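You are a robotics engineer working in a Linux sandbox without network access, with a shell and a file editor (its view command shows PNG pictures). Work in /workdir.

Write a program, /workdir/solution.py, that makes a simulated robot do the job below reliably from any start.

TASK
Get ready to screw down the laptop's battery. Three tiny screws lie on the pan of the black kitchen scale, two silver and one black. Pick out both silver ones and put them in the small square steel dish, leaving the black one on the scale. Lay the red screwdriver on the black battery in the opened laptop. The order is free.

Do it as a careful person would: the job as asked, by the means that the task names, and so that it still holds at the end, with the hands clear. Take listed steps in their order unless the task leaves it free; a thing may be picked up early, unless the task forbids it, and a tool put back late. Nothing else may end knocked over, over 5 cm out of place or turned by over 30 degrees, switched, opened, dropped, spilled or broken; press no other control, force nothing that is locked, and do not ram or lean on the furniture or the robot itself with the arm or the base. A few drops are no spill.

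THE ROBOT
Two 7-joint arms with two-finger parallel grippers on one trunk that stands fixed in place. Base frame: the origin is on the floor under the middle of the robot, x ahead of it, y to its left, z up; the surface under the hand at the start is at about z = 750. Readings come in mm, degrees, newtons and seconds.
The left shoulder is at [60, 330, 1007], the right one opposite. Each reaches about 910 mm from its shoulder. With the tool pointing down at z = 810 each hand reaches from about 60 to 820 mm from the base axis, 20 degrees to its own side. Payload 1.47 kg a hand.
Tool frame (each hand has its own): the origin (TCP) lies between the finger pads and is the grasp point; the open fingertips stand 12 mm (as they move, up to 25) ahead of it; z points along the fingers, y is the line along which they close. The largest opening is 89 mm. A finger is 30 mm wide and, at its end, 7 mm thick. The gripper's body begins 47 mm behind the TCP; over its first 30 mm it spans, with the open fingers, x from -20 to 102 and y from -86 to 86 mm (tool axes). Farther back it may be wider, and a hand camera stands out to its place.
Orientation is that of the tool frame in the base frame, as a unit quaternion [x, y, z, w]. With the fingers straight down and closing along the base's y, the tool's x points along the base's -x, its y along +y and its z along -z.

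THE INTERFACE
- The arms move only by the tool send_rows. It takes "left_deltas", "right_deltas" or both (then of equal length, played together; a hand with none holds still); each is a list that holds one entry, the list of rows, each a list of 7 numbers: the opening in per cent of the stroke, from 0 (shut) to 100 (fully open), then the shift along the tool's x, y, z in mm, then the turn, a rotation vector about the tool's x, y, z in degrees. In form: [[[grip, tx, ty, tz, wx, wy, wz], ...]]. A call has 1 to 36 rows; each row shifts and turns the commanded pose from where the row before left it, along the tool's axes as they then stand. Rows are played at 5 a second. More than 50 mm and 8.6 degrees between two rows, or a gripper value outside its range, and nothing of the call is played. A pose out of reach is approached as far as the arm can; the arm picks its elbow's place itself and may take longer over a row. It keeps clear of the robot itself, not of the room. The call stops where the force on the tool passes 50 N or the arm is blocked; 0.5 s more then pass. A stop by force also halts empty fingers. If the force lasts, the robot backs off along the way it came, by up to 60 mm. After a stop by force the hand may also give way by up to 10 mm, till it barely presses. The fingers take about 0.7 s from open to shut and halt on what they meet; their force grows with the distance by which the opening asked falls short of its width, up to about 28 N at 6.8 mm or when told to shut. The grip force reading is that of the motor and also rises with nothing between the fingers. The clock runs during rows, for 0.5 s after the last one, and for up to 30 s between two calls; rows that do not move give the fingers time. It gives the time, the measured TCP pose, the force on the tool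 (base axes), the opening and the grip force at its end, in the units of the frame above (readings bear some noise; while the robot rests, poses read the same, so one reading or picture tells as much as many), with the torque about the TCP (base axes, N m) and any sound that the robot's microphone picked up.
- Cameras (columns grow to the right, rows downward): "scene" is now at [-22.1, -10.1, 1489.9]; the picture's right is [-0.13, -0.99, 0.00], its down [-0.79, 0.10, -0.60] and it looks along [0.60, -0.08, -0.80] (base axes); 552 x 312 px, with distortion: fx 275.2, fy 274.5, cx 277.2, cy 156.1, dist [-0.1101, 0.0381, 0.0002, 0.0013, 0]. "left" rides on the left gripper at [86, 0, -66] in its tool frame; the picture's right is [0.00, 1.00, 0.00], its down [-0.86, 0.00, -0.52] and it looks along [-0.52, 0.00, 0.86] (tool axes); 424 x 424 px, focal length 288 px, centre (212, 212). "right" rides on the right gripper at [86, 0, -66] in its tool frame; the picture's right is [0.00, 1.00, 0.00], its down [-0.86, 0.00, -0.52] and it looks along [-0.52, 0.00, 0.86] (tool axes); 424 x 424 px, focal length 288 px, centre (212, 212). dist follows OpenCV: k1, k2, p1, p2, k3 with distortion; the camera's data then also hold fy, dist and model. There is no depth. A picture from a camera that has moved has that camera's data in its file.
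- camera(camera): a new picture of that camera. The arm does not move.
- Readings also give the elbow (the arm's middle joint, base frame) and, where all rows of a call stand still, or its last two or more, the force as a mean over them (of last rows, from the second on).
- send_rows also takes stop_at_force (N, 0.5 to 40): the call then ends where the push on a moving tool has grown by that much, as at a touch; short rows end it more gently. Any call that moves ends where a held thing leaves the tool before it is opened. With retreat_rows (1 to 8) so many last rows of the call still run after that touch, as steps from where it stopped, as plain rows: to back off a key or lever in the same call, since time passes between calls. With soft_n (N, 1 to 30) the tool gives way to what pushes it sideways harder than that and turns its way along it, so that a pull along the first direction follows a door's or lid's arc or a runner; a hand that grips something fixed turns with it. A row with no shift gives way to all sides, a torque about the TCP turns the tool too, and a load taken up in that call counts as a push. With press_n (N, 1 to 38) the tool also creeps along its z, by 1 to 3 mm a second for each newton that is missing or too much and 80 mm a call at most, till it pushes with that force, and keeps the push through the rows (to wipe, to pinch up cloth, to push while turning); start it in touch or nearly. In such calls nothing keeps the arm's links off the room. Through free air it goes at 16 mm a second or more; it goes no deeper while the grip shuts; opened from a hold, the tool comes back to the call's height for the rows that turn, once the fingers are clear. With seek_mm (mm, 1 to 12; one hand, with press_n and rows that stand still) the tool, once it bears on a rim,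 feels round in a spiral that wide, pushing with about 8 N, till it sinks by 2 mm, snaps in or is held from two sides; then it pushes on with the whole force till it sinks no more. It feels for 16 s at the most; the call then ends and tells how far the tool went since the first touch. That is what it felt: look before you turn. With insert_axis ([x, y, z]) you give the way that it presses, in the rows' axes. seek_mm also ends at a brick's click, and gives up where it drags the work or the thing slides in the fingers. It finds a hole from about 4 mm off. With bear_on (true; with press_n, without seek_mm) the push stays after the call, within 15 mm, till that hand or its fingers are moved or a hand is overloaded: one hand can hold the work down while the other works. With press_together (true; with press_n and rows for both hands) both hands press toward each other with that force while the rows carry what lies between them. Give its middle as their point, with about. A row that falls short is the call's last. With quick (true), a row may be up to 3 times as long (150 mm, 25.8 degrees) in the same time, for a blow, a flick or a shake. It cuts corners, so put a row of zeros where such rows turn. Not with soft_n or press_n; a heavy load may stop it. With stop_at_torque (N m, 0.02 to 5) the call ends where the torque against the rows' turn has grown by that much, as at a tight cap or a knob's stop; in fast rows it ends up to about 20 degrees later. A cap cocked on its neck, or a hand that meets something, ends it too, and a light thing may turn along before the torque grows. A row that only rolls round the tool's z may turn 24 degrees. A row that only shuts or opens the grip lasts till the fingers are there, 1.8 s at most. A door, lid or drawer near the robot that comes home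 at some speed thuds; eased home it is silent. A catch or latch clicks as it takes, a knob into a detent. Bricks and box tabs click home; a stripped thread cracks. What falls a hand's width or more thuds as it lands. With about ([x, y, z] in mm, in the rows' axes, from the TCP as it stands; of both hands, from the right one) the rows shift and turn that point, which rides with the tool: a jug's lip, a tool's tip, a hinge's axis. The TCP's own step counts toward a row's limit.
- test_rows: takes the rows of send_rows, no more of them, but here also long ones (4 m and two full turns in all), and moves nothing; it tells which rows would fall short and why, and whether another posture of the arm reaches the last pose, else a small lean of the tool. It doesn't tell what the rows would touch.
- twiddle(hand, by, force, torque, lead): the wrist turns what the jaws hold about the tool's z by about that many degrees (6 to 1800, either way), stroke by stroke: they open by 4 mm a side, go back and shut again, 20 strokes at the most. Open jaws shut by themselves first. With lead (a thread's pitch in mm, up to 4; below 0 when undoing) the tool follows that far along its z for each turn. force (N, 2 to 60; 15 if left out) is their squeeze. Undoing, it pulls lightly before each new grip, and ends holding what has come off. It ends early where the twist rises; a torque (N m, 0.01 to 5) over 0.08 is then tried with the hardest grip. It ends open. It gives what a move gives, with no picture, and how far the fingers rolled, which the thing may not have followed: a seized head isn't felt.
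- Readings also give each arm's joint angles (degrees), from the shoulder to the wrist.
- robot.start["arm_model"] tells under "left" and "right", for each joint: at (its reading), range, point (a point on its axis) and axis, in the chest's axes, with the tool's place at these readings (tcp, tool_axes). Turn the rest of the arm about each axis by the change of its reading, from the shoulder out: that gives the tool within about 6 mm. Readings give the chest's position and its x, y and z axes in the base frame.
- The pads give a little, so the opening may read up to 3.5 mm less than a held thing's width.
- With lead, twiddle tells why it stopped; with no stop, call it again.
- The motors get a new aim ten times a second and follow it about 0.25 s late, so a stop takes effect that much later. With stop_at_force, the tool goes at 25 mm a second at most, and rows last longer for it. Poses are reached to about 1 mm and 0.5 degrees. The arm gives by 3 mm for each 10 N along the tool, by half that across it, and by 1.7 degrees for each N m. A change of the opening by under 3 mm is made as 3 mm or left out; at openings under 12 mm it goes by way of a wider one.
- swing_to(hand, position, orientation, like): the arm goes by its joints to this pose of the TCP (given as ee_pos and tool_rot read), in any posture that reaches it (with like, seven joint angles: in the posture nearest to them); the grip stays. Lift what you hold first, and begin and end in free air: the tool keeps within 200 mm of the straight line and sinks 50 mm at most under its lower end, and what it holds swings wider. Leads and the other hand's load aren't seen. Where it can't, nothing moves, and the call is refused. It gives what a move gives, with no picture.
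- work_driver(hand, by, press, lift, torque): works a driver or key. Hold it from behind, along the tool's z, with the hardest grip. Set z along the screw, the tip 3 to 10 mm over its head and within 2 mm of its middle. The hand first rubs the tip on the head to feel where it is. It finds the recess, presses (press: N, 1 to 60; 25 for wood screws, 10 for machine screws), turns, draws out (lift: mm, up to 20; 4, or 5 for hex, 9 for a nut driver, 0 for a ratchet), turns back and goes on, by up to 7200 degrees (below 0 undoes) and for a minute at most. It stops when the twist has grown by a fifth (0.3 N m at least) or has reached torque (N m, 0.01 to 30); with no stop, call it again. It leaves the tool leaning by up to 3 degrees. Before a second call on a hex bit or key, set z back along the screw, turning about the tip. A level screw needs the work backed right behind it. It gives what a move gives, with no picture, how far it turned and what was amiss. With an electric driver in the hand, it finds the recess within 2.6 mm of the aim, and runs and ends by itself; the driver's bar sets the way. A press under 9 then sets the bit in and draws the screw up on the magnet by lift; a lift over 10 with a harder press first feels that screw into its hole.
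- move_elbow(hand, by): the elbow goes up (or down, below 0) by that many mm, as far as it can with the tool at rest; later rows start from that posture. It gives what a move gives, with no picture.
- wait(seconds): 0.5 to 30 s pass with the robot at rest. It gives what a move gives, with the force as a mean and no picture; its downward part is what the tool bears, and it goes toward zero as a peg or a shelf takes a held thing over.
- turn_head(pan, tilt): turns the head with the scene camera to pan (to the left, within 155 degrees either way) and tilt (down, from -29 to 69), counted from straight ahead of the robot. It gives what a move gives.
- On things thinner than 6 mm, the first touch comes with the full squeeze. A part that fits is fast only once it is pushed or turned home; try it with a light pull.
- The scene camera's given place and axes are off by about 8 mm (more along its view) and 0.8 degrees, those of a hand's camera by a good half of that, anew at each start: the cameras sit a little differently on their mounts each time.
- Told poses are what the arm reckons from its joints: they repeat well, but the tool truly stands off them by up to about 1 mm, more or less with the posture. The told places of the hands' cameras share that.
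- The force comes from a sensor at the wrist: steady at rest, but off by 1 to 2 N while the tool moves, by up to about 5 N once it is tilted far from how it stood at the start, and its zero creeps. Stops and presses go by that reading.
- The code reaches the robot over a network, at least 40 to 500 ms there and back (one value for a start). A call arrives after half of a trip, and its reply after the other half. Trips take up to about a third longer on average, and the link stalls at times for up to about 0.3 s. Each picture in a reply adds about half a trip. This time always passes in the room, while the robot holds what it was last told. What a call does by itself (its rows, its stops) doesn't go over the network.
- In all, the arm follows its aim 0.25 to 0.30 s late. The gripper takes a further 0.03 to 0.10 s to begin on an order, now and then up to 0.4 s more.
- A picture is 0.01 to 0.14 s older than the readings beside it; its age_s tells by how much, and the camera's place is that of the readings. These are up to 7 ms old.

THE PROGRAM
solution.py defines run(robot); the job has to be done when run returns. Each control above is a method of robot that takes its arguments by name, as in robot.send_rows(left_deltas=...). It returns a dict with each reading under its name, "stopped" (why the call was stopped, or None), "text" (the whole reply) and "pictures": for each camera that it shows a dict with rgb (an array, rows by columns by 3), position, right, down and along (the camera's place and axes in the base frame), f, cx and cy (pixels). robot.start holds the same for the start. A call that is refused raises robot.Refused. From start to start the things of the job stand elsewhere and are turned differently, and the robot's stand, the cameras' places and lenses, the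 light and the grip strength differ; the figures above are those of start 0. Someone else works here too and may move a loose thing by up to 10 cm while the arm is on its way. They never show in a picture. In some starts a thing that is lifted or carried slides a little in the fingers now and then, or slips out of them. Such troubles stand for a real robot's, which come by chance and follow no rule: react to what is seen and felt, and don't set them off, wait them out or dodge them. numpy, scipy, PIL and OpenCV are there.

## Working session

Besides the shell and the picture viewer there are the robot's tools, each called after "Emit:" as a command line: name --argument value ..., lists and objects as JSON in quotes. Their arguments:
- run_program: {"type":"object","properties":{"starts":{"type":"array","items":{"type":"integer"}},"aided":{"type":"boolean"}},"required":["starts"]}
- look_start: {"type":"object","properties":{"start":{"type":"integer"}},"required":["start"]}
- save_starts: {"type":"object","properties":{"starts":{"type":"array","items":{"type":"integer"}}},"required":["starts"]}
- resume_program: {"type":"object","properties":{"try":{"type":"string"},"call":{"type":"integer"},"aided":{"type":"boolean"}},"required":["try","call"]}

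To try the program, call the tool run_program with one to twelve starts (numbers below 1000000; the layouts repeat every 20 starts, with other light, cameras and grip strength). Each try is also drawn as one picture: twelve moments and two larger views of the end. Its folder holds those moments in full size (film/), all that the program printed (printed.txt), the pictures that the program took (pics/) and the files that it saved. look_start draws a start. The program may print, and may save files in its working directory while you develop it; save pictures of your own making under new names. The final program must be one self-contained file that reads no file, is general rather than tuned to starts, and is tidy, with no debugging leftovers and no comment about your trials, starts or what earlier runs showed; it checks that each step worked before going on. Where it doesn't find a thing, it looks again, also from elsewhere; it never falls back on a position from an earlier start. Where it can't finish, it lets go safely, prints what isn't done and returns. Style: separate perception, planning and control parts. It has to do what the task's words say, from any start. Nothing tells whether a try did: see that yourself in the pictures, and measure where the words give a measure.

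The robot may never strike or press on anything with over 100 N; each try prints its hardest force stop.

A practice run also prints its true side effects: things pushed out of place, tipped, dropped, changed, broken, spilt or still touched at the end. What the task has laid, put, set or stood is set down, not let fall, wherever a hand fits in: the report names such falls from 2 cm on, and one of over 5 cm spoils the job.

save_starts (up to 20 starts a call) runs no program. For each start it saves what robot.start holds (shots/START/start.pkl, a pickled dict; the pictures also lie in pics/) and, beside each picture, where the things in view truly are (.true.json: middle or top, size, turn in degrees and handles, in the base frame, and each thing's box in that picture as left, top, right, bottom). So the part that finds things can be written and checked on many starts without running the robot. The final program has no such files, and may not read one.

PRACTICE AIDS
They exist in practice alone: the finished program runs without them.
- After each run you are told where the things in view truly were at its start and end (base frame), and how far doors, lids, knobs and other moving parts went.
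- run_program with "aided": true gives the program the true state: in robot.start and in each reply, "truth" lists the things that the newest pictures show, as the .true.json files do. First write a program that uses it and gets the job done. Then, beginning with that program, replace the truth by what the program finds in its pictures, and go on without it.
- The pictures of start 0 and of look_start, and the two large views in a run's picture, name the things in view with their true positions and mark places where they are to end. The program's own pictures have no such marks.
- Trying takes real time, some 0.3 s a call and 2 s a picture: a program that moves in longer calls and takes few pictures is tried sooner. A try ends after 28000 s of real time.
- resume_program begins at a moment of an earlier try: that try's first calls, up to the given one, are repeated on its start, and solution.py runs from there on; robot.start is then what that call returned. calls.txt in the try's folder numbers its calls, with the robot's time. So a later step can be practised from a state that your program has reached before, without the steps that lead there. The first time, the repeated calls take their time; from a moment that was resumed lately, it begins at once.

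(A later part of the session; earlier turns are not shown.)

Emit:
run_program --starts '[0,1,2,3,4,5,6,7,8,9]' --aided true

```text
start 0: the program ran to its end; ended at 232 s after 188 calls; force stops 0; side effects: none; picture: runs/005_start0/film.png
truly, at the start (base frame, mm): steel screw dish middle [434.0, -318.0, 765.0], turned 171.0 degrees; red precision screwdriver middle [625.0, 124.0, 762.0], turned -94.0 degrees; fitted laptop battery middle [705.0, 19.0, 764.0], turned -94.0 degrees; kitchen scale tare button middle [344.0, -105.0, 769.0], slid to -0.0 (shut 0.0, open 2.0); kitchen scale middle [430.0, -50.0, 759.0], turned -90.0 degrees; red screwdriver's swivel cap middle [620.0, 49.0, 762.0], turned to -0.0 degrees (shut 0.0, open 360.0); laptop bottom cover middle [659.0, -457.0, 752.0], turned -95.0 degrees; orange screwdriver middle [728.0, -170.0, 758.0], turned -7.0 degrees
truly, at the end (base frame, mm): battery screw middle [434.0, -327.0, 757.0], turned 143.0 degrees; steel screw dish middle [434.0, -318.0, 765.0], turned 171.0 degrees; battery screw middle [456.0, -95.0, 771.0], turned -163.0 degrees; red precision screwdriver middle [695.0, 18.0, 777.0], turned -94.0 degrees; fitted laptop battery middle [705.0, 19.0, 764.0], turned -94.0 degrees; kitchen scale tare button middle [343.0, -106.0, 769.0], slid to -0.0 (shut 0.0, open 2.0); kitchen scale middle [428.0, -50.0, 759.0], turned -89.0 degrees; screw box lid middle [665.0, 445.0, 855.0], turned to 125.6 degrees (shut 0.0, open 185.0); laptop bottom cover middle [659.0, -457.0, 752.0], turned -95.0 degrees; red screwdriver's swivel cap middle [690.0, -57.0, 777.0], turned to 0.0 degrees (shut 0.0, open 360.0); orange screwdriver middle [728.0, -170.0, 758.0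], turned -7.0 degrees; compartment screw box middle [701.0, 301.0, 767.0], turned -76.0 degrees; loose rubber foot middle [766.0, -195.0, 753.0], turned 10.0 degrees; cleaning toothbrush middle [779.0, -211.0, 758.0], turned 20.0 degrees; orange screwdriver's swivel cap middle [791.0, -178.0, 761.0], turned to 0.0 degrees (shut 0.0, open 360.0); bit holder cover middle [809.0, -377.0, 794.0], turned -90.0 degrees
truly, parts that move: kitchen scale tare button slides from 0 (shut) to 2 (open) mm: -0 at the start, -0 to -0 on the way, -0 at the end; red screwdriver's swivel cap turns from 0 (shut) to 360 (open) degrees: -0 at the start, -0 to -0 on the way, 0 at the end; screw box lid turns from 0 (shut) to 185 (open) degrees: 125.6 at the start, 125.6 to 125.6 on the way, 125.6 at the end; fourth tower drawer slides from 0 (shut) to 105 (open) mm: 0 at the start, 0 to 0 on the way, 0 at the end; middle tower drawer slides from 0 (shut) to 105 (open) mm: 0 at the start, 0 to 0 on the way, 0 at the end; laptop screen turns from 0 (shut) to 130 (open) degrees: -0 at the start, -0 to -0 on the way, -0 at the end; top tower drawer slides from 0 (shut) to 105 (open) mm: 0 at the start, 0 to 0 on the way, 0 at the end; second tower drawer slides from 0 (shut) to 105 (open) mm: 0 at the start, 0 to 0 on the way, 0 at the end

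start 1: the program ran to its end; ended at 268 s after 187 calls; force stops 0; side effects: none; picture: runs/005_start1/film.png
truly, at the start (base frame, mm): steel screw dish middle [495.0, -390.0, 765.0], turned -178.0 degrees; red precision screwdriver middle [675.0, 174.0, 762.0], turned -94.0 degrees; fitted laptop battery middle [755.0, 69.0, 764.0], turned -94.0 degrees; kitchen scale tare button middle [394.0, -55.0, 769.0], slid to -0.0 (shut 0.0, open 2.0); kitchen scale middle [480.0, 0.0, 759.0], turned -90.0 degrees; red screwdriver's swivel cap middle [670.0, 99.0, 762.0], turned to -0.0 degrees (shut 0.0, open 360.0)
truly, at the end (base frame, mm): battery screw middle [496.0, -398.0, 757.0], turned -85.0 degrees; steel screw dish middle [495.0, -390.0, 765.0], turned -178.0 degrees; battery screw middle [570.0, -14.0, 770.0], turned -86.0 degrees; red precision screwdriver middle [747.0, 69.0, 777.0], turned -94.0 degrees; fitted laptop battery middle [755.0, 69.0, 764.0], turned -94.0 degrees; kitchen scale tare button middle [390.0, -53.0, 769.0], slid to -0.0 (shut 0.0, open 2.0); kitchen scale middle [475.0, 3.0, 759.0], turned -89.0 degrees; screw box lid middle [715.0, 495.0, 855.0], turned to 125.6 degrees (shut 0.0, open 185.0); laptop bottom cover middle [709.0, -407.0, 752.0], turned -95.0 degrees
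truly, parts that move: kitchen scale tare button slides from 0 (shut) to 2 (open) mm: -0 at the start, -0 to -0 on the way, -0 at the end; red screwdriver's swivel cap turns from 0 (shut) to 360 (open) degrees: -0 at the start, -0 to -0 on the way, -0 at the end; screw box lid turns from 0 (shut) to 185 (open) degrees: 125.6 at the start, 125.6 to 125.6 on the way, 125.6 at the end; laptop screen turns from 0 (shut) to 130 (open) degrees: -0 at the start, -0 to -0 on the way, -0 at the end; left laptop fan turns from 0 (shut) to 360 (open) degrees: 0 at the start, 0 to 0 on the way, 0 at the end; right laptop fan turns from 0 (shut) to 360 (open) degrees: 0 at the start, 0 to 0 on the way, 0 at the end; fourth tower drawer slides from 0 (shut) to 105 (open) mm: 0 at the start, 0 to 0 on the way, 0 at the end; middle tower drawer slides from 0 (shut) to 105 (open) mm: 0 at the start, 0 to 0 on the way, 0 at the end

start 2: the program ran to its end; ended at 217 s after 204 calls; force stops 0; side effects: scale tare was pressed out of turn; picture: runs/005_start2/film.png
truly, at the start (base frame, mm): steel screw dish middle [552.0, -148.0, 765.0], turned 164.0 degrees; red precision screwdriver middle [725.0, 174.0, 762.0], turned -94.0 degrees; fitted laptop battery middle [805.0, 69.0, 764.0], turned -94.0 degrees; kitchen scale tare button middle [444.0, -55.0, 769.0], slid to -0.0 (shut 0.0, open 2.0); kitchen scale middle [530.0, 0.0, 759.0], turned -90.0 degrees; red screwdriver's swivel cap middle [720.0, 99.0, 762.0], turned to -0.0 degrees (shut 0.0, open 360.0)
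truly, at the end (base frame, mm): battery screw middle [551.0, -161.0, 756.0], turned -176.0 degrees; steel screw dish middle [552.0, -148.0, 765.0], turned 164.0 degrees; red precision screwdriver middle [798.0, 68.0, 777.0], turned -94.0 degrees; fitted laptop battery middle [805.0, 69.0, 764.0], turned -94.0 degrees; kitchen scale tare button middle [442.0, -51.0, 769.0], slid to -0.0 (shut 0.0, open 2.0); kitchen scale middle [520.0, 16.0, 759.0], turned -82.0 degrees; red screwdriver's swivel cap middle [793.0, -7.0, 777.0], turned to -0.2 degrees (shut 0.0, open 360.0); laptop bottom cover middle [759.0, -407.0, 752.0], turned -95.0 degrees; orange screwdriver middle [828.0, -120.0, 758.0], turned -7.0 degrees; loose rubber foot middle [866.0, -145.0, 753.0], turned 10.0 degrees; cleaning toothbrush middle [879.0, -161.0, 758.0], turned 20.0 degrees; screw box lid middle [765.0, 495.0, 855.0], turned to 125.6 degrees (shut 0.0, open 185.0); foil-wrapped SSD middle [864.0, -12.0, 764.0], turned -95.0 degrees; orange screwdriver's swivel cap middle [891.0, -128.0, 761.0], turned to 0.0 degrees (shut 0.0, open 360.0)
truly, parts that move: kitchen scale tare button slides from 0 (shut) to 2 (open) mm: -0 at the start, -0 to -0 on the way, -0 at the end; red screwdriver's swivel cap turns from 0 (shut) to 360 (open) degrees: -0 at the start, -0.2 to -0 on the way, -0.2 at the end; screw box lid turns from 0 (shut) to 185 (open) degrees: 125.6 at the start, 125.6 to 125.6 on the way, 125.6 at the end; laptop screen turns from 0 (shut) to 130 (open) degrees: -0 at the start, -0 to -0 on the way, -0 at the end; left laptop fan turns from 0 (shut) to 360 (open) degrees: 0 at the start, 0 to 0 on the way, 0 at the end; right laptop fan turns from 0 (shut) to 360 (open) degrees: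 0 at the start, 0 to 0 on the way, 0 at the end; fourth tower drawer slides from 0 (shut) to 105 (open) mm: 0 at the start, 0 to 0 on the way, 0 at the end; top tower drawer slides from 0 (shut) to 105 (open) mm: 0 at the start, 0 to 0 on the way, 0 at the end

start 3: the program ran to its end; ended at 229 s after 169 calls; force stops 0; side effects: none; picture: runs/005_start3/film.png
truly, at the start (base frame, mm): steel screw dish middle [391.0, -259.0, 765.0], turned -174.0 degrees; red precision screwdriver middle [625.0, 224.0, 762.0], turned -94.0 degrees; fitted laptop battery middle [705.0, 119.0, 764.0], turned -94.0 degrees; kitchen scale middle [430.0, 50.0, 759.0], turned -90.0 degrees; kitchen scale tare button middle [344.0, -5.0, 769.0], slid to -0.0 (shut 0.0, open 2.0); red screwdriver's swivel cap middle [620.0, 149.0, 762.0], turned to -0.0 degrees (shut 0.0, open 360.0); laptop bottom cover middle [659.0, -357.0, 752.0], turned -95.0 degrees; compartment screw box middle [701.0, 401.0, 767.0], turned -76.0 degrees; laptop screen middle [758.0, 129.0, 754.0], turned to -0.0 degrees (shut 0.0, open 130.0); opened laptop middle [758.0, 129.0, 762.0], turned -94.0 degrees
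truly, at the end (base frame, mm): battery screw middle [391.0, -269.0, 757.0], turned -54.0 degrees; steel screw dish middle [391.0, -259.0, 765.0], turned -174.0 degrees; battery screw middle [495.0, 117.0, 770.0], turned 107.0 degrees; red precision screwdriver middle [695.0, 118.0, 777.0], turned -94.0 degrees; fitted laptop battery middle [705.0, 119.0, 764.0], turned -94.0 degrees; laptop bottom cover middle [659.0, -357.0, 752.0], turned -95.0 degrees; screw box lid middle [665.0, 545.0, 855.0], turned to 125.6 degrees (shut 0.0, open 185.0); kitchen scale middle [430.0, 50.0, 759.0], turned -90.0 degrees; compartment screw box middle [701.0, 401.0, 767.0], turned -76.0 degrees; bit holder cover middle [809.0, -277.0, 794.0], turned -90.0 degrees; orange screwdriver middle [728.0, -70.0, 758.0], turned -7.0 degrees; loose rubber foot middle [766.0, -95.0, 753.0], turned 10.0 degrees
truly, parts that move: kitchen scale tare button slides from 0 (shut) to 2 (open) mm: -0 at the start, -0 to -0 on the way, -0 at the end; red screwdriver's swivel cap turns from 0 (shut) to 360 (open) degrees: -0 at the start, -0 to -0 on the way, -0 at the end; laptop screen turns from 0 (shut) to 130 (open) degrees: -0 at the start, -0 to -0 on the way, -0 at the end; screw box lid turns from 0 (shut) to 185 (open) degrees: 125.6 at the start, 125.6 to 125.6 on the way, 125.6 at the end; fourth tower drawer slides from 0 (shut) to 105 (open) mm: 0 at the start, 0 to 0 on the way, 0 at the end; left laptop fan turns from 0 (shut) to 360 (open) degrees: 0 at the start, 0 to 0 on the way, -0 at the end; right laptop fan turns from 0 (shut) to 360 (open) degrees: 0 at the start, 0 to 0 on the way, -0 at the end; second tower drawer slides from 0 (shut) to 105 (open) mm: 0 at the start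, 0 to 0 on the way, 0 at the end

start 4: the program ran to its end; ended at 197 s after 114 calls; force stops 0; side effects: none; picture: runs/005_start4/film.png
truly, at the start (base frame, mm): steel screw dish middle [509.0, -264.0, 765.0], turned 13.0 degrees; red precision screwdriver middle [675.0, 224.0, 762.0], turned -94.0 degrees; fitted laptop battery middle [755.0, 119.0, 764.0], turned -94.0 degrees; kitchen scale tare button middle [394.0, -5.0, 769.0], slid to -0.0 (shut 0.0, open 2.0); kitchen scale middle [480.0, 50.0, 759.0], turned -90.0 degrees; red screwdriver's swivel cap middle [670.0, 149.0, 762.0], turned to -0.0 degrees (shut 0.0, open 360.0)
truly, at the end (base frame, mm): battery screw middle [509.0, -275.0, 757.0], turned -173.0 degrees; steel screw dish middle [509.0, -264.0, 765.0], turned 13.0 degrees; red precision screwdriver middle [746.0, 119.0, 777.0], turned -94.0 degrees; fitted laptop battery middle [755.0, 119.0, 764.0], turned -94.0 degrees; laptop bottom cover middle [709.0, -357.0, 752.0], turned -95.0 degrees; kitchen scale middle [480.0, 50.0, 759.0], turned -90.0 degrees
truly, parts that move: kitchen scale tare button slides from 0 (shut) to 2 (open) mm: -0 at the start, -0 to -0 on the way, -0 at the end; red screwdriver's swivel cap turns from 0 (shut) to 360 (open) degrees: -0 at the start, -0 to -0 on the way, 0 at the end; laptop screen turns from 0 (shut) to 130 (open) degrees: -0 at the start, -0 to -0 on the way, -0 at the end; screw box lid turns from 0 (shut) to 185 (open) degrees: 125.6 at the start, 125.6 to 125.6 on the way, 125.6 at the end; fourth tower drawer slides from 0 (shut) to 105 (open) mm: 0 at the start, 0 to 0 on the way, 0 at the end; left laptop fan turns from 0 (shut) to 360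 (open) degrees: 0 at the start, 0 to 0 on the way, 0 at the end; right laptop fan turns from 0 (shut) to 360 (open) degrees: 0 at the start, 0 to 0 on the way, 0 at the end; second tower drawer slides from 0 (shut) to 105 (open) mm: 0 at the start, 0 to 0 on the way, 0 at the end

start 5: the program ran to its end; ended at 161 s after 117 calls; force stops 0; side effects: none; picture: runs/005_start5/film.png
truly, at the start (base frame, mm): steel screw dish middle [420.0, -386.0, 765.0], turned -163.0 degrees; red precision screwdriver middle [625.0, 124.0, 762.0], turned -94.0 degrees; fitted laptop battery middle [705.0, 19.0, 764.0], turned -94.0 degrees; kitchen scale middle [430.0, -50.0, 759.0], turned -90.0 degrees; red screwdriver's swivel cap middle [620.0, 49.0, 762.0], turned to -0.0 degrees (shut 0.0, open 360.0); kitchen scale tare button middle [344.0, -105.0, 769.0], slid to -0.0 (shut 0.0, open 2.0); compartment screw box middle [701.0, 301.0, 767.0], turned -76.0 degrees; screw box lid middle [665.0, 445.0, 855.0], turned to 125.6 degrees (shut 0.0, open 185.0); large hinge plate middle [676.0, 353.0, 754.0], turned -73.0 degrees; laptop screen middle [758.0, 29.0, 754.0], turned to -0.0 degrees (shut 0.0, open 130.0); port board middle [672.0, 370.0, 755.0], turned 25.0 degrees; opened laptop middle [758.0, 29.0, 762.0], turned -94.0 degrees; port board middle [694.0, 360.0, 754.0], turned 7.0 degrees; small coin cell middle [692.0, 374.0, 754.0], turned -76.0 degrees; fourth tower drawer middle [853.0, 272.0, 918.0], slid to 0.0 (shut 0.0, open 105.0)
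truly, at the end (base frame, mm): battery screw middle [421.0, -396.0, 757.0], turned 141.0 degrees; steel screw dish middle [420.0, -386.0, 765.0], turned -163.0 degrees; battery screw middle [420.0, -376.0, 757.0], turned -174.0 degrees; red precision screwdriver middle [695.0, 18.0, 777.0], turned -94.0 degrees; fitted laptop battery middle [705.0, 19.0, 764.0], turned -94.0 degrees; kitchen scale tare button middle [344.0, -105.0, 769.0], slid to -0.0 (shut 0.0, open 2.0); kitchen scale middle [430.0, -50.0, 759.0], turned -90.0 degrees; screw box lid middle [665.0, 445.0, 855.0], turned to 125.6 degrees (shut 0.0, open 185.0); laptop bottom cover middle [659.0, -457.0, 752.0], turned -95.0 degrees; red screwdriver's swivel cap middle [690.0, -57.0, 777.0], turned to -0.0 degrees (shut 0.0, open 360.0); large hinge plate middle [676.0, 353.0, 754.0], turned -73.0 degrees; orange screwdriver middle [728.0, -170.0, 758.0], turned -7.0 degrees; compartment screw box middle [701.0, 301.0, 767.0], turned -76.0 degrees; loose rubber foot middle [766.0, -195.0, 753.0], turned 10.0 degrees; cleaning toothbrush middle [779.0, -211.0, 758.0], turned 20.0 degrees; orange screwdriver's swivel cap middle [791.0, -178.0, 761.0], turned to 0.0 degrees (shut 0.0, open 360.0)
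truly, parts that move: red screwdriver's swivel cap turns from 0 (shut) to 360 (open) degrees: -0 at the start, -0 to -0 on the way, -0 at the end; kitchen scale tare button slides from 0 (shut) to 2 (open) mm: -0 at the start, -0 to -0 on the way, -0 at the end; screw box lid turns from 0 (shut) to 185 (open) degrees: 125.6 at the start, 125.6 to 125.6 on the way, 125.6 at the end; laptop screen turns from 0 (shut) to 130 (open) degrees: -0 at the start, -0 to -0 on the way, -0 at the end; fourth tower drawer slides from 0 (shut) to 105 (open) mm: 0 at the start, 0 to 0 on the way, 0 at the end; top tower drawer slides from 0 (shut) to 105 (open) mm: 0 at the start, 0 to 0 on the way, 0 at the end; middle tower drawer slides from 0 (shut) to 105 (open) mm: 0 at the start, 0 to 0 on the way, 0 at the end; left laptop fan turns from 0 (shut) to 360 (open) degrees: 0 at the start, 0 to 0 on the way, 0 at the end

start 6: the program ran to its end; ended at 230 s after 169 calls; force stops 0; side effects: none; picture: runs/005_start6/film.png
truly, at the start (base frame, mm): steel screw dish middle [536.0, -147.0, 765.0], turned 70.0 degrees; red precision screwdriver middle [675.0, 224.0, 762.0], turned -94.0 degrees; fitted laptop battery middle [755.0, 119.0, 764.0], turned -94.0 degrees; kitchen scale middle [480.0, 50.0, 759.0], turned -90.0 degrees; kitchen scale tare button middle [394.0, -5.0, 769.0], slid to -0.0 (shut 0.0, open 2.0); red screwdriver's swivel cap middle [670.0, 149.0, 762.0], turned to -0.0 degrees (shut 0.0, open 360.0); compartment screw box middle [751.0, 401.0, 767.0], turned -76.0 degrees; laptop bottom cover middle [709.0, -357.0, 752.0], turned -95.0 degrees; screw box lid middle [715.0, 545.0, 855.0], turned to 125.6 degrees (shut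 0.0, open 185.0)
truly, at the end (base frame, mm): steel screw dish middle [536.0, -147.0, 765.0], turned 70.0 degrees; battery screw middle [569.0, 80.0, 771.0], turned -53.0 degrees; red precision screwdriver middle [748.0, 119.0, 777.0], turned -94.0 degrees; fitted laptop battery middle [755.0, 119.0, 764.0], turned -94.0 degrees; laptop bottom cover middle [709.0, -357.0, 752.0], turned -95.0 degrees; kitchen scale middle [480.0, 50.0, 759.0], turned -90.0 degrees
truly, parts that move: kitchen scale tare button slides from 0 (shut) to 2 (open) mm: -0 at the start, -0 to -0 on the way, -0 at the end; red screwdriver's swivel cap turns from 0 (shut) to 360 (open) degrees: -0 at the start, -0 to -0 on the way, -0 at the end; screw box lid turns from 0 (shut) to 185 (open) degrees: 125.6 at the start, 125.6 to 125.6 on the way, 125.6 at the end; laptop screen turns from 0 (shut) to 130 (open) degrees: -0 at the start, -0 to -0 on the way, -0 at the end; left laptop fan turns from 0 (shut) to 360 (open) degrees: 0 at the start, 0 to 0 on the way, 0 at the end; right laptop fan turns from 0 (shut) to 360 (open) degrees: 0 at the start, 0 to 0 on the way, 0 at the end; second tower drawer slides from 0 (shut) to 105 (open) mm: 0 at the start, 0 to 0 on the way, 0 at the end; bottom tower drawer slides from 0 (shut) to 105 (open) mm: 0 at the start, 0 to 0 on the way, 0 at the end

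start 7: the program ran to its end; ended at 227 s after 169 calls; force stops 0; side effects: none; picture: runs/005_start7/film.png
truly, at the start (base frame, mm): steel screw dish middle [378.0, -366.0, 765.0], turned -79.0 degrees; red precision screwdriver middle [625.0, 174.0, 762.0], turned -94.0 degrees; fitted laptop battery middle [705.0, 69.0, 764.0], turned -94.0 degrees; kitchen scale middle [430.0, 0.0, 759.0], turned -90.0 degrees; kitchen scale tare button middle [344.0, -55.0, 769.0], slid to -0.0 (shut 0.0, open 2.0); red screwdriver's swivel cap middle [620.0, 99.0, 762.0], turned to -0.0 degrees (shut 0.0, open 360.0); compartment screw box middle [701.0, 351.0, 767.0], turned -76.0 degrees; screw box lid middle [665.0, 495.0, 855.0], turned to 125.6 degrees (shut 0.0, open 185.0); orange screwdriver middle [728.0, -120.0, 758.0], turned -7.0 degrees; laptop screen middle [758.0, 79.0, 754.0], turned to -0.0 degrees (shut 0.0, open 130.0); opened laptop middle [758.0, 79.0, 762.0], turned -94.0 degrees; laptop bottom cover middle [659.0, -407.0, 752.0], turned -95.0 degrees; loose rubber foot middle [766.0, -145.0, 753.0], turned 10.0 degrees; woven work mat middle [757.0, 23.0, 751.0], turned -90.0 degrees
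truly, at the end (base frame, mm): battery screw middle [380.0, -376.0, 757.0], turned 112.0 degrees; steel screw dish middle [378.0, -366.0, 765.0], turned -79.0 degrees; battery screw middle [480.0, 106.0, 752.0], turned 178.0 degrees; red precision screwdriver middle [696.0, 70.0, 777.0], turned -94.0 degrees; fitted laptop battery middle [705.0, 69.0, 764.0], turned -94.0 degrees; kitchen scale middle [430.0, 0.0, 759.0], turned -90.0 degrees; screw box lid middle [665.0, 495.0, 855.0], turned to 125.6 degrees (shut 0.0, open 185.0); laptop bottom cover middle [659.0, -407.0, 752.0], turned -95.0 degrees; compartment screw box middle [701.0, 351.0, 767.0], turned -76.0 degrees; orange screwdriver middle [728.0, -120.0, 758.0], turned -7.0 degrees; red screwdriver's swivel cap middle [691.0, -6.0, 777.0], turned to -0.0 degrees (shut 0.0, open 360.0); loose rubber foot middle [766.0, -145.0, 753.0], turned 10.0 degrees; bit holder cover middle [809.0, -327.0, 794.0], turned -90.0 degrees; cleaning toothbrush middle [779.0, -161.0, 758.0], turned 20.0 degrees
truly, parts that move: kitchen scale tare button slides from 0 (shut) to 2 (open) mm: -0 at the start, -0 to -0 on the way, -0 at the end; red screwdriver's swivel cap turns from 0 (shut) to 360 (open) degrees: -0 at the start, -0 to -0 on the way, -0 at the end; screw box lid turns from 0 (shut) to 185 (open) degrees: 125.6 at the start, 125.6 to 125.6 on the way, 125.6 at the end; laptop screen turns from 0 (shut) to 130 (open) degrees: -0 at the start, -0 to -0 on the way, -0 at the end; top tower drawer slides from 0 (shut) to 105 (open) mm: 0 at the start, 0 to 0 on the way, 0 at the end; fourth tower drawer slides from 0 (shut) to 105 (open) mm: 0 at the start, 0 to 0 on the way, 0 at the end; middle tower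 drawer slides from 0 (shut) to 105 (open) mm: 0 at the start, 0 to 0 on the way, 0 at the end; left laptop fan turns from 0 (shut) to 360 (open) degrees: 0 at the start, 0 to 0 on the way, 0 at the end

start 8: the program ran to its end; ended at 159 s after 115 calls; force stops 0; side effects: none; picture: runs/005_start8/film.png
truly, at the start (base frame, mm): steel screw dish middle [484.0, -400.0, 765.0], turned 6.0 degrees; red precision screwdriver middle [625.0, 174.0, 762.0], turned -94.0 degrees; fitted laptop battery middle [705.0, 69.0, 764.0], turned -94.0 degrees; laptop bottom cover middle [659.0, -407.0, 752.0], turned -95.0 degrees; kitchen scale middle [430.0, 0.0, 759.0], turned -90.0 degrees; kitchen scale tare button middle [344.0, -55.0, 769.0], slid to -0.0 (shut 0.0, open 2.0); bit holder cover middle [809.0, -327.0, 794.0], turned -90.0 degrees; red screwdriver's swivel cap middle [620.0, 99.0, 762.0], turned to -0.0 degrees (shut 0.0, open 360.0); orange screwdriver middle [728.0, -120.0, 758.0], turned -7.0 degrees; loose rubber foot middle [766.0, -145.0, 753.0], turned 10.0 degrees; cleaning toothbrush middle [779.0, -161.0, 758.0], turned 20.0 degrees; screwdriver bit holder middle [830.0, -263.0, 777.0], turned -90.0 degrees; orange screwdriver's swivel cap middle [791.0, -128.0, 761.0], turned to 0.0 degrees (shut 0.0, open 360.0)
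truly, at the end (base frame, mm): steel screw dish middle [484.0, -400.0, 765.0], turned 6.0 degrees; red precision screwdriver middle [695.0, 69.0, 777.0], turned -95.0 degrees; fitted laptop battery middle [705.0, 69.0, 764.0], turned -94.0 degrees; kitchen scale middle [430.0, 0.0, 759.0], turned -90.0 degrees; screw box lid middle [665.0, 495.0, 855.0], turned to 125.6 degrees (shut 0.0, open 185.0); laptop bottom cover middle [659.0, -407.0, 752.0], turned -95.0 degrees; compartment screw box middle [701.0, 351.0, 767.0], turned -76.0 degrees; orange screwdriver middle [728.0, -120.0, 758.0], turned -7.0 degrees; red screwdriver's swivel cap middle [689.0, -7.0, 777.0], turned to -0.0 degrees (shut 0.0, open 360.0); loose rubber foot middle [766.0, -145.0, 753.0], turned 10.0 degrees; bit holder cover middle [809.0, -327.0, 794.0], turned -90.0 degrees; cleaning toothbrush middle [779.0, -161.0, 758.0], turned 20.0 degrees
truly, parts that move: kitchen scale tare button slides from 0 (shut) to 2 (open) mm: -0 at the start, -0 to -0 on the way, -0 at the end; red screwdriver's swivel cap turns from 0 (shut) to 360 (open) degrees: -0 at the start, -0 to -0 on the way, -0 at the end; orange screwdriver's swivel cap turns from 0 (shut) to 360 (open) degrees: 0 at the start, 0 to 0 on the way, 0 at the end; screw box lid turns from 0 (shut) to 185 (open) degrees: 125.6 at the start, 125.6 to 125.6 on the way, 125.6 at the end; fourth tower drawer slides from 0 (shut) to 105 (open) mm: 0 at the start, 0 to 0 on the way, 0 at the end; laptop screen turns from 0 (shut) to 130 (open) degrees: -0 at the start, -0 to -0 on the way, -0 at the end; middle tower drawer slides from 0 (shut) to 105 (open) mm: 0 at the start, 0 to 0 on the way, 0 at the end; top tower drawer slides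 from 0 (shut) to 105 (open) mm: 0 at the start, 0 to 0 on the way, 0 at the end

start 9: the program ran to its end; ended at 234 s after 158 calls; force stops 0; side effects: screw cup was pushed out of place; picture: runs/005_start9/film.png
truly, at the start (base frame, mm): steel screw dish middle [562.0, -337.0, 765.0], turned 126.0 degrees; red precision screwdriver middle [725.0, 224.0, 762.0], turned -94.0 degrees; fitted laptop battery middle [805.0, 119.0, 764.0], turned -94.0 degrees; kitchen scale tare button middle [444.0, -5.0, 769.0], slid to -0.0 (shut 0.0, open 2.0); kitchen scale middle [530.0, 50.0, 759.0], turned -90.0 degrees
truly, at the end (base frame, mm): battery screw middle [572.0, -466.0, 757.0], turned 176.0 degrees; steel screw dish middle [571.0, -476.0, 765.0], turned 123.0 degrees; red precision screwdriver middle [797.0, 119.0, 777.0], turned -94.0 degrees; fitted laptop battery middle [805.0, 119.0, 764.0], turned -94.0 degrees; kitchen scale middle [530.0, 50.0, 759.0], turned -90.0 degrees; laptop bottom cover middle [759.0, -357.0, 752.0], turned -95.0 degrees
truly, parts that move: kitchen scale tare button slides from 0 (shut) to 2 (open) mm: -0 at the start, -0 to -0 on the way, -0 at the end; red screwdriver's swivel cap turns from 0 (shut) to 360 (open) degrees: -0 at the start, -0.7 to -0 on the way, -0.7 at the end; laptop screen turns from 0 (shut) to 130 (open) degrees: -0 at the start, -0 to -0 on the way, -0 at the end; left laptop fan turns from 0 (shut) to 360 (open) degrees: 0 at the start, 0 to 0 on the way, 0 at the end; right laptop fan turns from 0 (shut) to 360 (open) degrees: 0 at the start, 0 to 0 on the way, 0 at the end; middle tower drawer slides from 0 (shut) to 105 (open) mm: 0 at the start, 0 to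 0 on the way, 0 at the end; second tower drawer slides from 0 (shut) to 105 (open) mm: 0 at the start, 0 to 0 on the way, 0 at the end; fourth tower drawer slides from 0 (shut) to 105 (open) mm: 0 at the start, 0 to 0 on the way, 0 at the end
```

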